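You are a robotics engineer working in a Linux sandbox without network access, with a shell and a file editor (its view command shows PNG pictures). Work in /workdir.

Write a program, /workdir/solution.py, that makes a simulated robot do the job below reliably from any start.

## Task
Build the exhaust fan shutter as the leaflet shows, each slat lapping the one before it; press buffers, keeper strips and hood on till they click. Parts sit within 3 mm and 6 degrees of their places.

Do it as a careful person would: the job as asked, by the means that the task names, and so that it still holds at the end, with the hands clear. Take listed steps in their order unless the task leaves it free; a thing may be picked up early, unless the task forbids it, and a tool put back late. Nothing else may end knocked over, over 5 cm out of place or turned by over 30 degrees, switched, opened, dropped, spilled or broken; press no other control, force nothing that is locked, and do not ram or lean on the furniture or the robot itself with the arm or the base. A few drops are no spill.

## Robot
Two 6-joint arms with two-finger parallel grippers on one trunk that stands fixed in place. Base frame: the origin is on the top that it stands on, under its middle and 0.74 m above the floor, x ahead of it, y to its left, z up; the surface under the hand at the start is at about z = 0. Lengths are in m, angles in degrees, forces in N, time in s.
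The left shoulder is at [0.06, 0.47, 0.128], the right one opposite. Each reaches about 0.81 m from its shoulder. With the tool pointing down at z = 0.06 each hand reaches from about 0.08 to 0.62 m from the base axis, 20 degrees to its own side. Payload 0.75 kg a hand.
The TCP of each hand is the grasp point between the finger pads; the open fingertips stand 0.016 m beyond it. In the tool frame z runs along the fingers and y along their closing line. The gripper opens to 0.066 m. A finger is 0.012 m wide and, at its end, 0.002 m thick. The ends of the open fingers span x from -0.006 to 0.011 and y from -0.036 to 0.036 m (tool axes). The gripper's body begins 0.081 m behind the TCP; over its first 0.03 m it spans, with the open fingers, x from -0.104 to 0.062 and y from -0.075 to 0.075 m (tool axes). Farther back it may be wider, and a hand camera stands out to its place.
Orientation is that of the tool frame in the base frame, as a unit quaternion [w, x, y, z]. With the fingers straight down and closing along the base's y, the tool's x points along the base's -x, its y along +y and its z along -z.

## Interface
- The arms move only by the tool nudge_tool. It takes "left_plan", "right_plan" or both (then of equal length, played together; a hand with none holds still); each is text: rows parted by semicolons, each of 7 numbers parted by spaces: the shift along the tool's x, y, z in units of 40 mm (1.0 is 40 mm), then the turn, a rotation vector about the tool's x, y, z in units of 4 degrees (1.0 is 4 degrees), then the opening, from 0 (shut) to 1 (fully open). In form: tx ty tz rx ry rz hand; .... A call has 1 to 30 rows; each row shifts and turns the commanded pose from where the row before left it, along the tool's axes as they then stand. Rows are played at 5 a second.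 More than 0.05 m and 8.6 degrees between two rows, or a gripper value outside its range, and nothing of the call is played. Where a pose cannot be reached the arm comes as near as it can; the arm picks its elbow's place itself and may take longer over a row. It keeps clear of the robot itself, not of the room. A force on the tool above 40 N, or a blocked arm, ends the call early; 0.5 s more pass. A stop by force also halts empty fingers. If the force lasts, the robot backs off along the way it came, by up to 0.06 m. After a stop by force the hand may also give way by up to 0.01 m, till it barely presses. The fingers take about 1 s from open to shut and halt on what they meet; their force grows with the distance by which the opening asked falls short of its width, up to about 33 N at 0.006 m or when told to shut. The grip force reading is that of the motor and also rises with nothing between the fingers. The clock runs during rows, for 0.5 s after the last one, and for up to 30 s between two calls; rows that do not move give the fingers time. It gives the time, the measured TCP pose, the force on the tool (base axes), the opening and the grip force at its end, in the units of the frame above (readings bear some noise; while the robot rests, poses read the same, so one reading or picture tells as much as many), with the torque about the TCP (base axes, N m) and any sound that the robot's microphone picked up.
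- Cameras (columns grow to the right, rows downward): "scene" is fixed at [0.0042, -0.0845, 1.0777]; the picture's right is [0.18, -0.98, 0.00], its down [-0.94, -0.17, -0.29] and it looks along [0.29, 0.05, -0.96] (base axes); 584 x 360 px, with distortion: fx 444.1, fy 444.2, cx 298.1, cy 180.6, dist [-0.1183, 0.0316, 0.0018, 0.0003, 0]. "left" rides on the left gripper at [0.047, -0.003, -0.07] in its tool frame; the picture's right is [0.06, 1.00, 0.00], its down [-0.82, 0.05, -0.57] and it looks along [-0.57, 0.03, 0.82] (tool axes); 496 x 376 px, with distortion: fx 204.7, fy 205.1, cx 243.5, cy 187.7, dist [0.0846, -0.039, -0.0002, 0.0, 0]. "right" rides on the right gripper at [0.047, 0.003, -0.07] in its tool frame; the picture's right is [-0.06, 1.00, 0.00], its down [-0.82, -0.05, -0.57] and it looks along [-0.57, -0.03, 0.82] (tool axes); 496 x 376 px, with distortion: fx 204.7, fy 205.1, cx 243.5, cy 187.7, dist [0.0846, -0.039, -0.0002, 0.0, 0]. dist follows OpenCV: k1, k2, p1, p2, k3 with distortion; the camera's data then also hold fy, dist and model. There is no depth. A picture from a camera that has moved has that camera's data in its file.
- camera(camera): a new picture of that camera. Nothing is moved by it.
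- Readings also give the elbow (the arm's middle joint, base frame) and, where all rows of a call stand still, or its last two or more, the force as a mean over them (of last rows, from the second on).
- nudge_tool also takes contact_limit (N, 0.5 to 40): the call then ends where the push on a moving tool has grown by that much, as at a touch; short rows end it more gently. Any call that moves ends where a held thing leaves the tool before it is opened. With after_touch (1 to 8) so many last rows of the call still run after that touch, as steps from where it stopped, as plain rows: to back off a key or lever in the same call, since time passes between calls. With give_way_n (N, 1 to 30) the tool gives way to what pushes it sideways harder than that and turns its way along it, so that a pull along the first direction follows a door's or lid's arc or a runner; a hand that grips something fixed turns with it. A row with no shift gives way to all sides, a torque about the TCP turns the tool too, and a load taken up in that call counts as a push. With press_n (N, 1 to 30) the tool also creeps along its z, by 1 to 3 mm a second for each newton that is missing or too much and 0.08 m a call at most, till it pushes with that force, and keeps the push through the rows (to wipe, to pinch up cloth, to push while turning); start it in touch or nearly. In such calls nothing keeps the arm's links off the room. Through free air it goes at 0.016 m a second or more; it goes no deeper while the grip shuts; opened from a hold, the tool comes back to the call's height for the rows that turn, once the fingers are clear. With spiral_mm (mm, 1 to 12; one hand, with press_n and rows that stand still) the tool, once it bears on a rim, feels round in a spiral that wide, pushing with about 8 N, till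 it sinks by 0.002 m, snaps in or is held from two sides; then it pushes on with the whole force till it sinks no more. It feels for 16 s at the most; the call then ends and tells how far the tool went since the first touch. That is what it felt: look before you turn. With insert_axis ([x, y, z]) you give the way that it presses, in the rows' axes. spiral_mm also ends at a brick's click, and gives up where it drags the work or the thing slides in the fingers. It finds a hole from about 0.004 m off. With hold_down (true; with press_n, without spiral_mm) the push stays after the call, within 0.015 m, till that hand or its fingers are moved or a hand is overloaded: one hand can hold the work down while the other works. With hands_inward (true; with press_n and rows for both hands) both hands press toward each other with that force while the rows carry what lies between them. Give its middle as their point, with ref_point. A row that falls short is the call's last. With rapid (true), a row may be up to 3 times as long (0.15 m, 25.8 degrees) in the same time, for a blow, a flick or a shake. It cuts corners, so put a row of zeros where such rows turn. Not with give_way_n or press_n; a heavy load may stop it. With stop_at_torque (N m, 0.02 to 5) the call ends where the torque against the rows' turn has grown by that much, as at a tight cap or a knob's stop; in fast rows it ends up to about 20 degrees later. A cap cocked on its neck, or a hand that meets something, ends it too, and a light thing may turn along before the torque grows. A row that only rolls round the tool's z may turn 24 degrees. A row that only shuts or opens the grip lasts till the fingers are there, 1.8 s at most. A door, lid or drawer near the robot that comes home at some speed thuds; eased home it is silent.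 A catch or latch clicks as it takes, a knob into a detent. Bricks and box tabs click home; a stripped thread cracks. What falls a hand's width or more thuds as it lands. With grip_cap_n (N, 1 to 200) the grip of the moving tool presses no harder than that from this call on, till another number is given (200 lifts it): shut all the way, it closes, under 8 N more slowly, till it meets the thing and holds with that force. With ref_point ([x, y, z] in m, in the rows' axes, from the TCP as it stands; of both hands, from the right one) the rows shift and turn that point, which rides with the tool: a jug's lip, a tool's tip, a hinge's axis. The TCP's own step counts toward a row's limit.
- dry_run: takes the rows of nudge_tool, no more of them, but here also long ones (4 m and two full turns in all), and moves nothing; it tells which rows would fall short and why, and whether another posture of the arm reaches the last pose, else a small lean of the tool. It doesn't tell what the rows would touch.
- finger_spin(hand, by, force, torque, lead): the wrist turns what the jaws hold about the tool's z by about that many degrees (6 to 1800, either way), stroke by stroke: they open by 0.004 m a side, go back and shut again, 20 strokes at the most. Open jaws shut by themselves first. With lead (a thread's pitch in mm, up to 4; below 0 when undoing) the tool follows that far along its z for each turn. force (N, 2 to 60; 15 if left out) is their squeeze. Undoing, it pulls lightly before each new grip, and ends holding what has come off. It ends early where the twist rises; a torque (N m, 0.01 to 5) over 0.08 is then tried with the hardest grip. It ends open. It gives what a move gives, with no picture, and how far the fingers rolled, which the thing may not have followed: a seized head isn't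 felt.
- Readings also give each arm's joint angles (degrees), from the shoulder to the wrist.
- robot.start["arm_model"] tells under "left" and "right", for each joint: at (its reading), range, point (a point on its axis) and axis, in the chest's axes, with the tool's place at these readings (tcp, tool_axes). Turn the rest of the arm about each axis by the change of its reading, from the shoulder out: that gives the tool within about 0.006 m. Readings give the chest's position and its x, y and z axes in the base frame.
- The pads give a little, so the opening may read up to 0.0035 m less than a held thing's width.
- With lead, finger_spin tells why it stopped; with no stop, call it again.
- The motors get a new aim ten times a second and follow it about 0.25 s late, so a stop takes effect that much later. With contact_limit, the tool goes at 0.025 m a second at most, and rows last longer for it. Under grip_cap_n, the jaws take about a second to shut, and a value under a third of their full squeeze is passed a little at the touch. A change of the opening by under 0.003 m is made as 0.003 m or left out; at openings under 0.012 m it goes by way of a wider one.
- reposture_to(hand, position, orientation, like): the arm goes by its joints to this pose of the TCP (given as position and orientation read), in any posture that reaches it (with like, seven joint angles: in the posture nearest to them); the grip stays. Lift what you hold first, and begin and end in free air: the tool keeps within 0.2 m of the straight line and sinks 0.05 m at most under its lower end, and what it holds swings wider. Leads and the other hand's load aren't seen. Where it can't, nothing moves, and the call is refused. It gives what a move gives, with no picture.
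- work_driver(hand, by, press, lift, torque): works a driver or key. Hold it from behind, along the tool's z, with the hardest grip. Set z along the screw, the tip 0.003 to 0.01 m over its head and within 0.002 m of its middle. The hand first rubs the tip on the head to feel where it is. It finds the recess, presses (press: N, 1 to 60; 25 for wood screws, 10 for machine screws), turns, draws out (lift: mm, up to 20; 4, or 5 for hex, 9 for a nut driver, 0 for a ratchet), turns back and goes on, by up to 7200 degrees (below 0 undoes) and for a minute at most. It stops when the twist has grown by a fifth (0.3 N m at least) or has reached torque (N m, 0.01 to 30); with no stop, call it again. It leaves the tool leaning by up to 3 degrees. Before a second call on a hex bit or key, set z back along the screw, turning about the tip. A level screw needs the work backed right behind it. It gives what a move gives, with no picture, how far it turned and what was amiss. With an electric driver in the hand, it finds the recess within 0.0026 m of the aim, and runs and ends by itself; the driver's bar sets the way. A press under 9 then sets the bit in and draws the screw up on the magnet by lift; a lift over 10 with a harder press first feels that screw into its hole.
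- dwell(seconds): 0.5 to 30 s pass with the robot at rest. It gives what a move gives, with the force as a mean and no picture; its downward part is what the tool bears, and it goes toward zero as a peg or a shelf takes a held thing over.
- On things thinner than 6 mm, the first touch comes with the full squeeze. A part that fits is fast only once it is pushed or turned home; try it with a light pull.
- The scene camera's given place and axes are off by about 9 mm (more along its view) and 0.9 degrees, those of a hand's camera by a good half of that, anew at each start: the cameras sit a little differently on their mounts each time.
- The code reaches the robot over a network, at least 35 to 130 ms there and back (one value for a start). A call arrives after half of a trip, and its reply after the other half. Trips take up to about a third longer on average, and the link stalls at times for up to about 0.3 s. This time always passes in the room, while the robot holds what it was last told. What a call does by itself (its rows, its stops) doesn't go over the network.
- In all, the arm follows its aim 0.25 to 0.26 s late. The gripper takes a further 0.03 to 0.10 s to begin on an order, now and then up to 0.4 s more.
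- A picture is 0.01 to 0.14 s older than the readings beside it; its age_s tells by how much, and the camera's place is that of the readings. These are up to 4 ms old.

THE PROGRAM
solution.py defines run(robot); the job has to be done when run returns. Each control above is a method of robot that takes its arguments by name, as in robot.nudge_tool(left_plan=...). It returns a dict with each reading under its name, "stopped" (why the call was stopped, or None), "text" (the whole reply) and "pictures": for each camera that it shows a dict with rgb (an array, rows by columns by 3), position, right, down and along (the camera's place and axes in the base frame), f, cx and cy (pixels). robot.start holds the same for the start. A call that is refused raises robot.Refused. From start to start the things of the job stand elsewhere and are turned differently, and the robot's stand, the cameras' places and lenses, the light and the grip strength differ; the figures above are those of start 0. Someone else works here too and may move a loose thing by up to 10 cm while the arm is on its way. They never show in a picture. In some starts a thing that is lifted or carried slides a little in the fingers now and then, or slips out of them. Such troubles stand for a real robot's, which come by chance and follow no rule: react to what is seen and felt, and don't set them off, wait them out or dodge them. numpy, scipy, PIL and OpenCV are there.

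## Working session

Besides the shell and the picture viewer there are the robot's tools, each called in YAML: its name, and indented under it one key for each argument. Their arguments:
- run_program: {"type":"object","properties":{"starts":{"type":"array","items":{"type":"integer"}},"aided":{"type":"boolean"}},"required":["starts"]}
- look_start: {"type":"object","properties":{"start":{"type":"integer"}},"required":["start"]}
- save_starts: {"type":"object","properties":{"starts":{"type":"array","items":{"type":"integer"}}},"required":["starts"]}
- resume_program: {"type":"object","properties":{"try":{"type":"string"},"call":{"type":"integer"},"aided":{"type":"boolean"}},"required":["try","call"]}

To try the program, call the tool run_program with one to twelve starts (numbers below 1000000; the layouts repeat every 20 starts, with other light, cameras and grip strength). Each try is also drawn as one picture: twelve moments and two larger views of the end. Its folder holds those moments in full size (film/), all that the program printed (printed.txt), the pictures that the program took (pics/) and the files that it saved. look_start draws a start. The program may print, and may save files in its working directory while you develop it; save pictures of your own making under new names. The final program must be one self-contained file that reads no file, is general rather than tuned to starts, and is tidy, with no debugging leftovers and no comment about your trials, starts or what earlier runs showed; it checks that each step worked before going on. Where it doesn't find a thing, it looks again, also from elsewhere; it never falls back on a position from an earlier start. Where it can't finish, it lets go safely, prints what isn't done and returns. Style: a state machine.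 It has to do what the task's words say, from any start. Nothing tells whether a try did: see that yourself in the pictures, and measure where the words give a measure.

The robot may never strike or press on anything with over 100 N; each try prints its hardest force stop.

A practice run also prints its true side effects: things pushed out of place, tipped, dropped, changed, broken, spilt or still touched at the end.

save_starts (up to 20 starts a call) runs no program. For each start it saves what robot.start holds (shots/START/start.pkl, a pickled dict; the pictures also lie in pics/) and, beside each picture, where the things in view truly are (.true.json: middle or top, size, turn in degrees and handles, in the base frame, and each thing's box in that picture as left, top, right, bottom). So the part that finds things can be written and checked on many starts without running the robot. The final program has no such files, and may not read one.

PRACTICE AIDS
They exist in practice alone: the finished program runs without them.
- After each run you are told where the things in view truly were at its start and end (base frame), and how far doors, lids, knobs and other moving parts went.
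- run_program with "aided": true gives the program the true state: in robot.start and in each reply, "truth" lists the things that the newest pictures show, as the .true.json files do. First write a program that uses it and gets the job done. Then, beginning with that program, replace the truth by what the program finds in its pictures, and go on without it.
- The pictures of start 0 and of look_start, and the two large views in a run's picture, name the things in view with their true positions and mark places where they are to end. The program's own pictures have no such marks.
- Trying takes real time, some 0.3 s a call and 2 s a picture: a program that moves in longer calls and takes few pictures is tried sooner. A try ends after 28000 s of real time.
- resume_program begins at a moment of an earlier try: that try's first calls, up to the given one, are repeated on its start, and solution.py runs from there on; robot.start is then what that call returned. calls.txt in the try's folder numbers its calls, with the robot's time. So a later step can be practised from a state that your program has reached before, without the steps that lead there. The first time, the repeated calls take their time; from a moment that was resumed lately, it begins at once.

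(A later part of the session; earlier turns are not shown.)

```bash
cd /workdir && cat src/job.py
```

```text
from src.plan import *

REST = np.array([0.24, 0.34, 0.17])
SURVEY = np.array([(0.19, 0.1, 0.25), (0.33, 0.1, 0.25), (0.42, 0.29, 0.25), (0.28, 0.29, 0.25), (0.15, 0.29, 0.25)])
PRESS_LIMIT = 35
SETBACKS_PER_PART = 8


class Job:
    """The state machine. Each state does one step, checks it, and returns the next state."""

    def __init__(self, robot):
        self.hands = [Hand(robot, side) for side in ("left", "right")]
        self.world = World(self.hands)
        self.scene = Scene(self.world)
        self.plan = Planner(self.scene, self.hands)
        self.hand = None  # the hand at work; the other one rests
        self.step, self.kind = 0, FRAME  # how many seats are filled, and what is being handled
        self.part, self.held, self.target = None, None, None  # its place, its pose in the tool, its seat in the frame
        self.views, self.visited, self.hint = [], [], None
        self.surveys = self.misses = self.setbacks = self.set_downs = self.pokes = self.clicks = 0

    def run(self, state="begin"):
        while state != "done":
            note("STATE", state, self)  #DEV
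            try:
                state = getattr(self, state)()
            except Trouble as trouble:
                print(f"{self.kind.name}, {state}: {trouble}")
                self.setbacks += 1
                state = "done" if state == "give_up" else "recover" if self.setbacks <= SETBACKS_PER_PART else "give_up"

    # ---- moving and looking

    def other(self, hand):
        return self.hands[1 - self.hands.index(hand)]

    def travel(self, hand, T):
        load = apply(self.held, self.kind.corners) if hand is self.hand and self.held is not None else np.zeros((0, 3))
        try:
            hand.follow(self.plan.route(hand, T, load))
        except Trouble:
            self.plan.failed.append(T)
            raise

    def rest(self, hand):
        self.travel(hand, pose(DOWN, REST * hand.mirror))

    def use(self, hand):
        if self.hand not in (hand, None):
            self.rest(self.hand)
        self.hand = hand

    def look_at(self, hand, corners, azimuth, dip=22):
        self.use(hand)
        hand.opening = FULL_OPENING
        self.travel(hand, self.plan.vantage(hand, corners, azimuth, dip))
        view = hand.look()
        self.scene.chart(view)
        return view

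    def goals(self):
        """The poses, each with a cost, to which the thing in hand is to go."""
        if self.kind is FRAME:
            return self.plan.frame_sites()
        return [(0, self.scene.frame.T @ SEATS[self.step].release @ twin) for twin in self.kind.twins]

    def remember(self, P):
        """Notes that the part is likely to be found at about P."""
        point = apply(P, self.kind.middle)
        self.hint = SimpleNamespace(kind=self.kind, score=1, point=np.r_[point[:2], 0.012], yaw=heading(P))

    # ---- finding

    def begin(self):
        for hand in self.hands:
            self.rest(hand)
        return "survey"

    def survey(self):
        self.views, self.visited = [], []
        swing = turn(Z, (0, 50, -50)[self.surveys % 3])
        self.surveys += 1
        for hand in self.hands:
            self.use(hand)
            hand.opening = FULL_OPENING
            for point in SURVEY:
                T = pose(swing @ DOWN, point * hand.mirror)
                if self.plan.effort(hand, T, FULL_OPENING) < 3:
                    self.travel(hand, T)
                    self.views.append(hand.look())
        self.scene.chart_anew(self.views)
        return "find"

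    def leads(self):
        found = [lead for view in self.views for lead in leads(view, self.kind) if self.scene.is_loose(lead)]
        spent = [lead.point for lead in self.visited if lead.kind is self.kind]
        kept = []
        for lead in sorted(found, key=lambda lead: -lead.score):
            if all(np.linalg.norm(lead.point[:2] - point[:2]) > 0.022 for point in spent + [other.point for other in kept]):
                kept.append(lead)
        note("  leads", [(round(float(lead.score), 2), lead.point[:2].round(3).tolist()) for lead in kept[:5]])  #DEV
        return kept[:3]

    def find(self):
        hints, self.hint = [self.hint] * bool(self.hint), None
        for lead in hints + self.leads():
            self.part = self.examine(lead)
            self.visited.append(lead)
            if self.part:
                for view in self.views:
                    view.hide_round(apply(inv(view.camera) @ self.part.T, self.kind.outline(3 * MM)))
                self.misses = 0
                return "calibrate" if self.kind is FRAME else "pick"
        self.views, self.misses = [], self.misses + 1
        raise Trouble("not found")

    def examine(self, lead):
        """Looks at a lead from two or three sides. Returns the place of the part, if it is one."""
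        kind, sights, lax = lead.kind, [], 1 + min(self.misses, 2)
        hand = min(self.hands, key=lambda hand: np.linalg.norm(lead.point - hand.shoulder))
        along = wrap(2 * lead.yaw) / 2
        for azimuth in (along - 90 * np.sign(along + 0.1), along, along + 50, along - 50):
            outline = apply(pose(turn(Z, lead.yaw), lead.point), (kind.outline(0.012) - kind.middle) * (1, 1, 0.7))
            view = self.look_at(hand, outline, azimuth)
            near = [other for other in leads(view, kind, lead.point) if self.scene.is_loose(other)]
            if near:
                seen = min(near, key=lambda other: np.linalg.norm(other.point - lead.point) - 0.1 * other.score)
                if not sights or np.linalg.norm(seen.point - lead.point) > 0.025:
                    sights, yaw = [], seen.yaw
                lead = seen
            elif self.scene.over_frame(lead.point, 0.03) and kind is not FRAME:
                yaw = lead.yaw
            else:
                return None
            blockers = [] if kind is FRAME else self.scene.blockers(view)
            fits = [try_rest(self.world, view, kind, lead.point, turn(Z, yaw) @ R, blockers, lax) for R, _ in kind.rests]
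            sights.append((view, blockers, fits, np.array([merit(view, kind, fit) for fit in fits])))
            scores = np.mean([sight[3] for sight in sights], 0) - [odd for _, odd in kind.rests]
            best = scores.argmax()
            note("  examine", kind.name, lead.score, yaw, (sights[-1][3] * 100).round(), view, kind, fits[best])  #DEV
            if len(sights) > 1 and (scores[best] > 0.8 or scores[best] < 0.55) or len(sights) > 2:
                break
        if scores[best] < 0.62:
            return None
        sights.sort(key=lambda sight: -sight[3][best])
        T, R = sights[0][0].camera @ sights[0][2][best].T, turn(Z, yaw) @ kind.rests[best][0]
        flat = np.linalg.svd((T[:3, :3] @ R.T)[:2, :2])
        place = resting(kind, block_diag(flat[0] @ flat[2], 1) @ R, apply(T, kind.middle), 5, lax)
        self.world.add(sights[0][0], place, sights[0][2][best])
        for view, blockers, _, _ in sights[1:]:
            self.scene.sight(view, kind, place, blockers, 0.74)
        return self.find_hole(hand, place) if kind is BUFFER else place

    def find_hole(self, hand, place):
        """Tells a buffer's hollow end from its closed one. Returns its place with z toward the closed end."""
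        hollow = {}
        for end in (1, -1):
            outward = end * place.T[:3, 2]
            if outward[2] > -0.7:
                azimuth = np.degrees(np.arctan2(-outward[1], -outward[0])) if outward[2] < 0.7 else heading(hand.T) + 180
                view = self.look_at(hand, apply(place.T, 2 * BUFFER.corners - BUFFER.middle), azimuth, 50 if outward[2] < 0.7 else 15)
                self.scene.sight(view, BUFFER, place, self.scene.blockers(view))
                hollow[end] = hollowness(view, self.world.expect(view, place)[0], end)
        note("  hollow", hollow, view)  #DEV
        if hollow[1] > hollow.get(-1, 0.25):
            return resting(BUFFER, place.T[:3, :3] @ turn(X, 180), apply(place.T, BUFFER.middle), 1)
        return place

    def calibrate(self):
        """Both hands look at the frame from several sides, which tells each arm's errors."""
        self.scene.frame, views = self.part, []
        for hand in (self.hand, self.other(self.hand)):
            for azimuth in (-50, 50) if self.set_downs else (0, -80, 80, -150):
                views.append(self.look_at(hand, apply(self.scene.frame.T, FRAME.corners * (0.8, 0.8, 1)), azimuth * hand.mirror[1]))
                if not self.scene.sight_frame(views[-1]):
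                    self.remember(self.scene.frame.T)
                    raise Trouble("the frame is not where it was")
        self.scene.chart_anew(self.views + views)
        self.part = self.scene.frame
        if self.plan.remoteness(self.part.T) > 1 and self.set_downs < 3:
            site = self.plan.frame_sites()[0][1]
            if self.plan.remoteness(self.part.T) > self.plan.remoteness(site) + 0.7:
                return "pick"
        return "next_part"

    def next_part(self):
        self.step, self.setbacks, self.set_downs, self.plan.failed = len(self.scene.seated), 0, 0, []
        if self.step == len(SEATS):
            self.rest(self.hand)
            return "done"
        self.kind = SEATS[self.step].kind
        return "find"

    # ---- handling

    def close_on(self, hand, width):
        hand.grip(0)
        note("  grip", hand.width * 1e3, width * 1e3)  #DEV
        if not width - 7 * MM < hand.width < width + 3 * MM:
            raise Trouble("the fingers did not close on it as they should")

    def see_held(self, view, guesses, doubt):
        """Finds from a view how the part sits in the fingers."""
        hand, kind = self.hand, self.kind
        if hand.width < 4 * MM:
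            raise Trouble("it has left the fingers")
        for scale in (1, 3):
            cov = both(hand.mount[:3, :3].T) @ doubt @ both(hand.mount[:3, :3]) * scale ** 2
            fit = max((view.fit(kind.shape, inv(hand.mount) @ guess, cov, (), 0.72) for guess in guesses), key=worth)
            note("  held", view, kind, fit, inv(hand.mount) @ guesses[0])  #DEV
            if worth(fit) > 0.72 or scale > 1 and worth(fit) > 0.6:
                self.held = hand.mount @ fit.T
                return
        raise Trouble("it does not sit in the fingers as it should")

    def pick(self):
        kind, part = self.kind, self.part
        self.remember(part.T)
        hand, grasp, spare = self.plan.pick(kind, part.T, self.goals())
        self.use(hand)
        hand.opening = FULL_OPENING
        T, width = grasp.at(part.T)
        depth = np.ptp(kind.corners @ part.T[2, :3])
        self.travel(hand, raised(T, depth + 0.022))
        view = hand.look()
        if not self.scene.sight(view, kind, part, [] if kind is FRAME else self.scene.blockers(view), 0.6):
            raise Trouble("it is not where it was")
        T, width = grasp.at(part.T)
        self.plan.failed.append(T)
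        hand.opening = min(width + spare, FULL_OPENING)
        hand.move(raised(T, depth + 2 * MM), step=0.012)
        hand.settle(raised(T, depth + 2 * MM), FINGERTIPS, (1, 2), 3)
        short = hand.lower(T, FINGERTIPS, 1, 4 * MM)
        if short > (8 if kind is FRAME else 3) * MM:
            raise Trouble("something is in the fingers' way")
        if short > 0.7 * MM:
            hand.move(raised(hand.T, 0.6 * MM), free=False)
        lying = inv(hand.T) @ part.T
        lying[1, 3] = (inv(T) @ part.T)[1, 3]
        self.close_on(hand, width)
        self.held = squared(kind, lying)
        hand.move(raised(hand.T, 0.055), step=0.012)
        self.see_held(hand.look(), [self.held, lying], spread(1.5, 2, 3, 2) if kind is not FRAME else spread(3, 6, 3, 2))
        self.plan.failed.pop()
        return "route"

    def route(self):
        cost, self.target = self.plan.delivery(self.hand, self.held, self.hand.width, self.goals())
        detour = self.plan.detour(self.kind, self.held)
        note("  route", cost, detour)  #DEV
        if cost > detour:
            self.target = None
            return "hand_over" if self.kind is not BUFFER and slant(self.held) > 60 else "set_down"
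        if self.kind is FRAME:
            return "set_down"
        self.target = inv(self.scene.frame.T) @ self.target
        return "insert"

    def let_go(self, spare):
        hand = self.hand
        self.remember(hand.T @ self.held)
        hand.push(np.zeros(3), 2)
        hand.grip(hand.width + PAD_GIVE + spare)
        self.held = None
        hand.move(hand.T @ pose(p=-0.03 * Z), step=0.008)

    def set_down(self):
        hand, kind = self.hand, self.kind
        self.set_downs += 1
        if self.set_downs > 5:
            return "give_up"
        if kind is FRAME:
            site = self.scene.frame.T if self.target is None else self.target
            T = site @ inv(squared(kind, self.held))
            self.scene.frame = None
        else:
            helper = hand if tilt(DOWN @ self.held[:3, :3]) > 40 or self.setbacks else self.other(hand)
            T = self.plan.parking(hand, kind, self.held, hand.width, helper)
        self.travel(hand, raised(T, 0.03))
        hand.move(raised(T, 0.012), step=0.008)
        hand.lower(raised(T, -5 * MM), FINGERTIPS, 2, 2.5 * MM)
        hand.move(raised(hand.T, 0.6 * MM), free=False)
        self.let_go(0.008)
        return "find"

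    def hand_over(self):
        giver, taker, kind = self.hand, self.other(self.hand), self.kind
        P, G = self.plan.meeting(giver, self.held, taker, kind, self.goals())
        self.travel(giver, P @ inv(self.held))
        self.see_held(giver.look(), [self.held], spread(1, 1, 1.5, 1.5))
        part = Place(giver.T @ self.held, spread(3, 3, 1.5, 1.5))
        width = np.ptp(kind.handles[0].section[:, 1])
        taker.opening = FULL_OPENING
        self.travel(taker, part.T @ G @ pose(p=-0.09 * Z))
        taker.move(part.T @ G @ pose(p=-0.05 * Z), step=0.015)
        view = taker.look()
        reach = giver.width / 2 / MM + 16
        if not self.scene.sight(view, kind, part, [(Shape([box(-16, 18, -reach, reach, -60, 17, "")]), inv(view.camera) @ giver.T)], 0.55):
            raise Trouble("the other hand does not see it")
        taker.opening = width + 0.016
        taker.move(part.T @ G, step=0.008)
        taker.settle(part.T @ G, FINGERTIPS, (1, 1), 4)
        held = inv(taker.T) @ part.T
        self.close_on(taker, width)
        self.hand, self.held = taker, held
        giver.grip(giver.width + 0.014)
        giver.move(giver.T @ pose(p=-0.07 * Z), step=0.015)
        self.rest(giver)
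        self.see_held(taker.look(), [self.held], spread(2, 2, 3, 3))
        return "route"

    # ---- building

    def see_both(self, doubt):
        """One picture tells how the part sits in the fingers and where the frame is. Returns how far its ends are off the seat."""
        view = self.hand.look()
        self.see_held(view, [self.held], doubt)
        if not self.scene.sight_frame(view, [(self.kind.shape, inv(self.hand.mount) @ self.held)]):
            raise Trouble("the frame is not where it was")
        off = apply(inv(self.scene.frame.T) @ self.hand.T @ self.held, self.kind.ends) - apply(self.target, self.kind.ends)
        note("  off", (off * 1e3).round(1).tolist())  #DEV
        return off

    def over_seat(self, height, shift=(0, 0)):
        return self.scene.frame.T @ pose(p=np.r_[shift, height]) @ self.target @ inv(self.held)

    def insert(self):
        hand, kind = self.hand, self.kind
        steady, loose = spread(1, 1, 1, 1), spread(1.5, 1.5, 3, 1.5)
        aside = 0.03 * (kind in (SCREEN, KEEPER, HOOD)) * self.target[:2, 1]
        aside *= -np.sign(aside @ self.target[:2, 3])
        self.travel(hand, min((self.over_seat(kind.entry + 0.03, side * aside) for side in (1, -1, 0)), key=hand.strain))
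        self.see_both(loose)
        hand.move(self.over_seat(kind.entry + 0.02), step=0.015)
        for shift in np.array([(0, 0), (0, 0), (0.7, 0.7), (-0.7, -0.7), (0.7, -0.7), (-0.7, 0.7)]) * MM:
            hand.move(self.over_seat(kind.entry + 3 * MM, shift), step=0.008)
            for _ in range(3):
                hand.settle(self.over_seat(kind.entry + 2.5 * MM, shift), apply(self.held, kind.ends), (kind.play / 2, 1), 6)
                if np.abs(self.see_both(steady)[:, :2] - shift).max() < 0.7 * kind.play * MM:
                    break
            for height in (kind.entry - 7 * MM, 0) if kind is SCREEN else (0,):
                hand.lower(self.over_seat(height, shift), apply(self.held, kind.ends), kind.play / 2, (2 if height or kind is not SCREEN else 3) * MM)
                self.scene.touch_frame()
                if self.see_both(loose)[:, 2].max() > (kind.entry - 2.5 * MM if len(kind.pegs) else height + 3.5 * MM):
                    break
            else:
                return "release"
            hand.move(raised(hand.T, kind.entry + 2 * MM - height), step=0.004)
        raise Trouble("it does not go in")

    def press(self):
        """Bears down harder and harder, until a click is heard."""
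        hand, force = self.hand, 12
        for _ in range(7):
            try:
                hand.push(-force * Z, 6)
            except Trouble:
                break
            note("      press", force, hand.force, hand.T[:3, 3] * 1e3)  #DEV
            if hand.clicks > self.clicks or np.linalg.norm(hand.force) > PRESS_LIMIT - 2.5:
                break
            force += min(8, PRESS_LIMIT - np.linalg.norm(hand.force))
        hand.push(np.zeros(3), 2)

    def release(self):
        self.clicks, self.pokes = self.hand.clicks, 0
        if len(self.kind.pegs):
            self.press()
        self.let_go(3.5 * MM)
        return "check"

    def see_seated(self):
        """Looks at the part on its seat. Returns its pose in the frame's axes, or None."""
        kind, seat = self.kind, SEATS[self.step]
        T = seat.T @ inv(seat.release) @ self.target
        self.scene.touch_frame()
        for azimuth in (0, 90):
            outline = apply(self.scene.frame.T @ T, kind.outline(0.015))
            view = self.look_at(self.hand, outline, heading(self.hand.T) + 180 + azimuth)
            if self.scene.sight_frame(view, [(kind.shape, inv(view.camera) @ self.scene.frame.T @ T)]):
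                frame = self.world.expect(view, self.scene.frame)[0]
                axes = both(view.camera[:3, :3].T)
                fit = view.fit(kind.shape, frame @ T, axes @ spread(1.5, 1.5, 1, 1) @ axes.T, [(self.scene.assembly, frame)])
                note("  seated", view, kind, fit, frame @ T)  #DEV
                if worth(fit) > 0.6:
                    return inv(frame) @ fit.T, T
        return None, T

    def check(self):
        kind = self.kind
        found, T = self.see_seated()
        if found is None:
            raise Trouble("it is not on its seat")
        off = apply(found, kind.ends) - apply(T, kind.ends)
        note("  check", (off * 1e3).round(1).tolist(), angle(found[:3, 2], T[:3, 2]), self.clicks)  #DEV
        if np.abs(off[:, :2]).max() > 3 * MM or off[:, 2].max() > (kind.entry - 1.5 * MM if len(kind.pegs) else 4.5 * MM):
            raise Trouble("it is not on its seat")
        if len(kind.pegs) and self.hand.clicks == self.clicks and self.pokes < 4:
            self.part = Place(self.scene.frame.T @ found, spread(1, 1, 1, 1))
            return "press_home"
        self.scene.add_seated(kind, T)
        self.hint = None
        return "next_part"

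    def press_home(self):
        """Presses the part with the shut fingertips: in its middle or over one of its pegs, in turn."""
        hand, kind = self.hand, self.kind
        spots = apply(self.part.T, np.vstack([kind.pegs.mean(0), kind.pegs]))
        T = self.plan.poke(hand, spots[self.pokes % len(spots)], heading(self.part.T))
        self.pokes += 1
        hand.opening = 0
        self.travel(hand, raised(T, 0.012))
        hand.settle(raised(T, 5 * MM), FINGERTIPS, (0.7, 2), 4)
        hand.lower(raised(T, -2 * MM), FINGERTIPS, 0.7)
        self.press()
        hand.move(raised(hand.T, 0.015), step=0.006, free=False)
        return "check"

    # ---- setbacks

    def recover(self):
        hand = self.hand or self.hands[0]
        hand.move(raised(hand.T, 1 * MM), free=False)
        if self.held is not None:
            self.remember(hand.T @ self.held)
            if hand.width > 4 * MM:
                hand.move(raised(hand.T, max(0.005, 0.09 - hand.T[2, 3])), step=0.012)
                self.target = None
                return "set_down"
            self.held = None
        if hand.opening < hand.width + 2 * MM:
            hand.grip(hand.width + 0.006)
        hand.move(raised(hand.T, max(0.005, 0.09 - hand.T[2, 3])), step=0.012)
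        return "find" if self.views else "survey"

    def give_up(self):
        print("Not done: " + ", ".join(seat.kind.name for seat in SEATS[len(self.scene.seated):]))
        hand = self.hand or self.hands[0]
        if self.held is not None:
            hand.lower(raised(hand.T, -hand.T[2, 3]), FINGERTIPS, 2, 4 * MM)
            self.let_go(0.008)
        self.rest(hand)
        return "done"


def run(robot):
    Job(robot).run()
```

run_program:
  starts: [0,3,10,12,14,18]
  aided: true

```text
start 0: the program ran to its end; ended at 327 s after 157 calls; force stops 0; side effects: none; picture: runs/024_start0/film.png
truly, at the start (base frame, m): shutter frame middle [0.337, 0.089, 0.022], turned -85.0 degrees; shutter slat middle [0.242, 0.31, 0.024], turned -90.0 degrees; shutter slat middle [0.306, 0.31, 0.024], turned -90.0 degrees; shutter slat middle [0.37, 0.31, 0.024], turned -90.0 degrees; shutter slat middle [0.434, 0.31, 0.024], turned -90.0 degrees; shutter slat middle [0.498, 0.31, 0.024], turned -90.0 degrees; insect screen middle [0.327, -0.14, 0.024], turned -61.0 degrees; rubber buffer middle [0.462, -0.103, 0.015], turned -167.0 degrees; rubber buffer middle [0.285, -0.37, 0.006], turned -96.0 degrees; keeper strip middle [0.325, -0.267, 0.015], turned -90.0 degrees; keeper strip middle [0.327, -0.415, 0.011], turned -178.0 degrees; rain hood middle [0.472, -0.314, 0.016], turned -78.0 degrees; trim board middle [0.35, -0.205, 0.008], turned -90.0 degrees; slat board middle [0.37, 0.31, 0.011], turned -90.0 degrees; brown plug middle [0.525, -0.218, 0.006], turned 0.0 degrees; leaflet middle [0.635, 0.075, 0.133], turned -90.0 degrees
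truly, at the end (base frame, m): shutter frame middle [0.272, 0.06, 0.022], turned -173.0 degrees; shutter slat middle [0.242, 0.31, 0.024], turned -90.0 degrees; shutter slat middle [0.306, 0.31, 0.024], turned -90.0 degrees; shutter slat middle [0.135, 0.202, 0.005], turned 60.0 degrees; shutter slat middle [0.434, 0.31, 0.024], turned -90.0 degrees; shutter slat middle [0.498, 0.31, 0.024], turned -90.0 degrees; insect screen middle [0.327, -0.14, 0.024], turned -61.0 degrees; rubber buffer middle [0.462, -0.103, 0.015], turned -167.0 degrees; keeper strip middle [0.325, -0.267, 0.015], turned -90.0 degrees; keeper strip middle [0.327, -0.415, 0.011], turned -178.0 degrees; rain hood middle [0.472, -0.314, 0.016], turned -78.0 degrees; slat board middle [0.37, 0.31, 0.011], turned -90.0 degrees; leaflet middle [0.635, 0.075, 0.133], turned -90.0 degrees; trim board middle [0.35, -0.205, 0.008], turned -90.0 degrees
102 hood, pick: something is in the fingers' way
129 hood, hand_over: the other hand does not see it
157 hood, pick: something is in the fingers' way
end: seated 0 calls 157 t 327.0 real 504 cpu 48 MB 252

start 3: the program ran to its end; ended at 326 s after 167 calls; force stops 0; side effects: shutter frame is still touched; picture: runs/024_start3/film.png
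truly, at the start (base frame, m): shutter frame middle [0.257, 0.071, 0.022], turned 22.0 degrees; shutter slat middle [0.207, 0.293, 0.017], turned -124.0 degrees; shutter slat middle [0.305, 0.31, 0.024], turned -90.0 degrees; shutter slat middle [0.369, 0.31, 0.024], turned -90.0 degrees; shutter slat middle [0.433, 0.31, 0.024], turned -90.0 degrees; shutter slat middle [0.497, 0.31, 0.024], turned -90.0 degrees; insect screen middle [0.377, -0.162, 0.024], turned -91.0 degrees; rubber buffer middle [0.275, -0.125, 0.015], turned 150.0 degrees; rubber buffer middle [0.403, -0.326, 0.015], turned -80.0 degrees; keeper strip middle [0.335, -0.273, 0.015], turned -91.0 degrees; keeper strip middle [0.335, -0.414, 0.011], turned 16.0 degrees; rain hood middle [0.535, -0.197, 0.017], turned 178.0 degrees; slat board middle [0.37, 0.31, 0.011], turned -90.0 degrees; trim board middle [0.361, -0.211, 0.008], turned -91.0 degrees; leaflet middle [0.635, 0.075, 0.133], turned -90.0 degrees; brown plug middle [0.525, -0.218, 0.006], turned 0.0 degrees
truly, at the end (base frame, m): shutter frame middle [0.271, 0.042, 0.022], turned 180.0 degrees; shutter slat middle [0.205, 0.293, 0.017], turned -125.0 degrees; shutter slat middle [0.304, 0.31, 0.024], turned -90.0 degrees; shutter slat middle [0.368, 0.31, 0.024], turned -90.0 degrees; shutter slat middle [0.412, 0.152, 0.005], turned 150.0 degrees; shutter slat middle [0.496, 0.31, 0.024], turned -90.0 degrees; insect screen middle [0.377, -0.162, 0.024], turned -91.0 degrees; rubber buffer middle [0.275, -0.125, 0.015], turned 150.0 degrees; keeper strip middle [0.335, -0.273, 0.015], turned -91.0 degrees; keeper strip middle [0.335, -0.414, 0.011], turned 16.0 degrees; rain hood middle [0.535, -0.197, 0.017], turned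 178.0 degrees; slat board middle [0.368, 0.31, 0.011], turned -90.0 degrees; trim board middle [0.361, -0.211, 0.008], turned -91.0 degrees; leaflet middle [0.635, 0.075, 0.133], turned -90.0 degrees; brown plug middle [0.525, -0.218, 0.006], turned 0.0 degrees; yellow plug middle [0.554, -0.218, 0.006], turned 0.0 degrees
111 hood, pick: something is in the fingers' way
141 hood, hand_over: the other hand does not see it
167 hood, pick: something is in the fingers' way
end: seated 0 calls 167 t 326.4 real 495 cpu 43 MB 257

start 10: the program ran to its end; ended at 301 s after 143 calls; force stops 0; side effects: trim board is still touched; picture: runs/024_start10/film.png
truly, at the start (base frame, m): shutter frame middle [0.366, 0.022, 0.022], turned -94.0 degrees; shutter slat middle [0.214, 0.265, 0.024], turned -89.0 degrees; shutter slat middle [0.278, 0.266, 0.024], turned -89.0 degrees; shutter slat middle [0.342, 0.268, 0.024], turned -89.0 degrees; shutter slat middle [0.406, 0.27, 0.024], turned -89.0 degrees; shutter slat middle [0.47, 0.271, 0.024], turned -89.0 degrees; insect screen middle [0.328, -0.218, 0.024], turned -134.0 degrees; rubber buffer middle [0.199, -0.201, 0.006], turned 99.0 degrees; rubber buffer middle [0.207, -0.428, 0.006], turned 143.0 degrees; keeper strip middle [0.4, -0.417, 0.006], turned 88.0 degrees; keeper strip middle [0.245, -0.37, 0.015], turned 92.0 degrees; rain hood middle [0.485, -0.269, 0.012], turned 93.0 degrees; trim board middle [0.35, -0.255, 0.008], turned -90.0 degrees; slat board middle [0.342, 0.268, 0.011], turned -89.0 degrees; brown plug middle [0.525, -0.268, 0.006], turned 0.0 degrees; leaflet middle [0.639, 0.094, 0.133], turned -91.0 degrees
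truly, at the end (base frame, m): shutter frame middle [0.282, 0.047, 0.022], turned -180.0 degrees; shutter slat middle [0.214, 0.265, 0.024], turned -89.0 degrees; shutter slat middle [0.278, 0.266, 0.024], turned -89.0 degrees; shutter slat middle [0.342, 0.268, 0.024], turned -89.0 degrees; shutter slat middle [0.406, 0.27, 0.024], turned -89.0 degrees; shutter slat middle [0.47, 0.271, 0.024], turned -89.0 degrees; insect screen middle [0.328, -0.218, 0.024], turned -134.0 degrees; rubber buffer middle [0.199, -0.201, 0.006], turned 99.0 degrees; rubber buffer middle [0.207, -0.428, 0.006], turned 143.0 degrees; keeper strip middle [0.4, -0.417, 0.006], turned 88.0 degrees; keeper strip middle [0.245, -0.37, 0.015], turned 92.0 degrees; rain hood middle [0.485, -0.269, 0.012], turned 93.0 degrees; brown plug middle [0.525, -0.268, 0.006], turned 0.0 degrees; yellow plug middle [0.554, -0.268, 0.006], turned 0.0 degrees; brown lead middle [0.525, -0.395, 0.003]; yellow lead middle [0.555, -0.395, 0.003]
105 hood, pick: something is in the fingers' way
126 hood, pick: something is in the fingers' way
143 hood, pick: something is in the fingers' way
end: seated 0 calls 143 t 301.2 real 448 cpu 41 MB 255

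start 12: the program ran to its end; ended at 285 s after 140 calls; force stops 0; side effects: slat board is still touched; picture: runs/024_start12/film.png
truly, at the start (base frame, m): shutter frame middle [0.336, 0.028, 0.022], turned -96.0 degrees; shutter slat middle [0.159, 0.257, 0.024], turned -88.0 degrees; shutter slat middle [0.223, 0.259, 0.024], turned -88.0 degrees; shutter slat middle [0.287, 0.262, 0.024], turned -88.0 degrees; shutter slat middle [0.351, 0.265, 0.024], turned -88.0 degrees; shutter slat middle [0.415, 0.267, 0.024], turned -88.0 degrees; insect screen middle [0.314, -0.203, 0.024], turned -92.0 degrees; keeper strip middle [0.297, -0.313, 0.015], turned 79.0 degrees; keeper strip middle [0.259, -0.452, 0.011], turned 157.0 degrees; rain hood middle [0.495, -0.249, 0.011], turned -35.0 degrees; trim board middle [0.298, -0.252, 0.008], turned -92.0 degrees; slat board middle [0.288, 0.262, 0.011], turned -88.0 degrees; brown plug middle [0.473, -0.271, 0.006], turned -2.0 degrees; leaflet middle [0.585, 0.025, 0.133], turned -90.0 degrees; yellow plug middle [0.501, -0.272, 0.006], turned -2.0 degrees; brown lead middle [0.468, -0.398, 0.003]
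truly, at the end (base frame, m): shutter frame middle [0.27, 0.046, 0.022], turned -180.0 degrees; shutter slat middle [0.159, 0.257, 0.024], turned -88.0 degrees; shutter slat middle [0.223, 0.259, 0.024], turned -88.0 degrees; shutter slat middle [0.287, 0.262, 0.024], turned -88.0 degrees; shutter slat middle [0.351, 0.265, 0.024], turned -88.0 degrees; shutter slat middle [0.415, 0.267, 0.024], turned -88.0 degrees; insect screen middle [0.314, -0.203, 0.024], turned -92.0 degrees; rubber buffer middle [0.175, -0.167, 0.015], turned 174.0 degrees; rubber buffer middle [0.174, -0.258, 0.015], turned 41.0 degrees; keeper strip middle [0.297, -0.313, 0.015], turned 79.0 degrees; keeper strip middle [0.259, -0.452, 0.011], turned 157.0 degrees; rain hood middle [0.495, -0.249, 0.011], turned -35.0 degrees; slat board middle [0.288, 0.262, 0.011], turned -88.0 degrees; trim board middle [0.298, -0.252, 0.008], turned -92.0 degrees; brown lead middle [0.468, -0.398, 0.003]; brown plug middle [0.473, -0.271, 0.006], turned -2.0 degrees
110 hood, pick: something is in the fingers' way
125 hood, pick: something is in the fingers' way
140 hood, pick: something is in the fingers' way
end: seated 0 calls 140 t 285.2 real 413 cpu 44 MB 256

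start 14: the program ran to its end; ended at 596 s after 337 calls; force stops 2, the hardest at 40 N; side effects: none; picture: runs/024_start14/film.png
truly, at the start (base frame, m): shutter frame middle [0.279, 0.029, 0.022], turned -88.0 degrees; shutter slat middle [0.164, 0.25, 0.024], turned -88.0 degrees; shutter slat middle [0.228, 0.252, 0.024], turned -88.0 degrees; shutter slat middle [0.291, 0.255, 0.024], turned -88.0 degrees; shutter slat middle [0.355, 0.257, 0.024], turned -88.0 degrees; shutter slat middle [0.419, 0.259, 0.024], turned -88.0 degrees; insect screen middle [0.315, -0.205, 0.024], turned -90.0 degrees; rubber buffer middle [0.21, -0.111, 0.006], turned 176.0 degrees; rubber buffer middle [0.197, -0.461, 0.006], turned 104.0 degrees; keeper strip middle [0.275, -0.317, 0.015], turned -90.0 degrees; keeper strip middle [0.303, -0.396, 0.014], turned -73.0 degrees; rain hood middle [0.425, -0.225, 0.027], turned -90.0 degrees; trim board middle [0.3, -0.255, 0.008], turned -90.0 degrees; brown plug middle [0.475, -0.268, 0.006], turned 0.0 degrees; yellow plug middle [0.504, -0.268, 0.006], turned 0.0 degrees; leaflet middle [0.586, 0.135, 0.133], turned -93.0 degrees
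truly, at the end (base frame, m): shutter frame middle [0.255, 0.036, 0.022], turned -180.0 degrees; shutter slat middle [0.164, 0.25, 0.024], turned -88.0 degrees; shutter slat middle [0.291, 0.255, 0.024], turned -88.0 degrees; shutter slat middle [0.355, 0.257, 0.024], turned -88.0 degrees; shutter slat middle [0.419, 0.259, 0.024], turned -88.0 degrees; insect screen middle [0.315, -0.205, 0.024], turned -90.0 degrees; rubber buffer middle [0.21, -0.111, 0.006], turned 176.0 degrees; rubber buffer middle [0.197, -0.461, 0.006], turned 104.0 degrees; keeper strip middle [0.174, 0.036, 0.04], turned 0.0 degrees; keeper strip middle [0.303, -0.396, 0.014], turned -73.0 degrees; rain hood middle [0.255, -0.05, 0.052], turned -180.0 degrees; trim board middle [0.3, -0.255, 0.008], turned -90.0 degrees; slat board middle [0.292, 0.255, 0.011], turned -88.0 degrees; brown lead middle [0.475, -0.395, 0.003]; brown plug middle [0.475, -0.268, 0.006], turned 0.0 degrees; yellow lead middle [0.505, -0.395, 0.003]
128 hood, insert: the right arm was stopped: stopped in row 2 (right hand): the force on the tool passed its limit at 40 N (the readings are from after the stop); the commanded pose is now the measured one
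254 keeper strip, insert: the left arm was stopped: stopped in row 2 (left hand): the force on the tool passed its limit at 40 N (the readings are from after the stop); the commanded pose is now the measured one
321 keeper strip, release: a pose is out of reach
337 keeper strip, pick: it is not where it was
end: seated 1 calls 337 t 596.2 real 1000 cpu 70 MB 252

start 18: the program ran to its end; ended at 285 s after 145 calls; force stops 0; side effects: slat is still touched; picture: runs/024_start18/film.png
truly, at the start (base frame, m): shutter frame middle [0.365, 0.071, 0.022], turned -7.0 degrees; shutter slat middle [0.241, 0.31, 0.024], turned -90.0 degrees; shutter slat middle [0.305, 0.31, 0.024], turned -90.0 degrees; shutter slat middle [0.369, 0.31, 0.024], turned -90.0 degrees; shutter slat middle [0.433, 0.31, 0.024], turned -90.0 degrees; shutter slat middle [0.497, 0.31, 0.024], turned -90.0 degrees; insect screen middle [0.365, -0.155, 0.024], turned -90.0 degrees; rubber buffer middle [0.2, -0.111, 0.006], turned 158.0 degrees; rubber buffer middle [0.265, -0.222, 0.015], turned 58.0 degrees; keeper strip middle [0.2, -0.295, 0.014], turned -83.0 degrees; keeper strip middle [0.355, -0.378, 0.011], turned -120.0 degrees; rain hood middle [0.573, -0.192, 0.011], turned 3.0 degrees; slat board middle [0.37, 0.31, 0.011], turned -90.0 degrees; trim board middle [0.35, -0.205, 0.008], turned -90.0 degrees; leaflet middle [0.635, 0.075, 0.133], turned -90.0 degrees; brown plug middle [0.529, -0.214, 0.006], turned -2.0 degrees
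truly, at the end (base frame, m): shutter frame middle [0.278, 0.044, 0.022], turned -179.0 degrees; shutter slat middle [0.241, 0.31, 0.024], turned -90.0 degrees; shutter slat middle [0.305, 0.31, 0.024], turned -90.0 degrees; shutter slat middle [0.308, 0.157, 0.081], turned -37.0 degrees; shutter slat middle [0.433, 0.31, 0.024], turned -90.0 degrees; shutter slat middle [0.497, 0.31, 0.024], turned -90.0 degrees; insect screen middle [0.365, -0.155, 0.024], turned -90.0 degrees; keeper strip middle [0.2, -0.295, 0.014], turned -83.0 degrees; keeper strip middle [0.355, -0.378, 0.011], turned -120.0 degrees; rain hood middle [0.573, -0.192, 0.011], turned 3.0 degrees; slat board middle [0.369, 0.31, 0.011], turned -90.0 degrees; leaflet middle [0.635, 0.075, 0.133], turned -90.0 degrees; trim board middle [0.35, -0.205, 0.008], turned -90.0 degrees; brown plug middle [0.529, -0.214, 0.006], turned -2.0 degrees; yellow plug middle [0.558, -0.215, 0.006], turned -1.0 degrees
130 hood, hand_over: the fingers did not close on it as they should
135 hood, set_down: the left arm was stopped: stopped in row 2 (left hand): the held thing left the tool; the commanded pose is now the measured one
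145 hood, find: the left arm was stopped: stopped in row 5 (left hand): the arm was blocked; the commanded pose is now the measured one
end: seated 0 calls 145 t 285.0 real 434 cpu 37 MB 257
```

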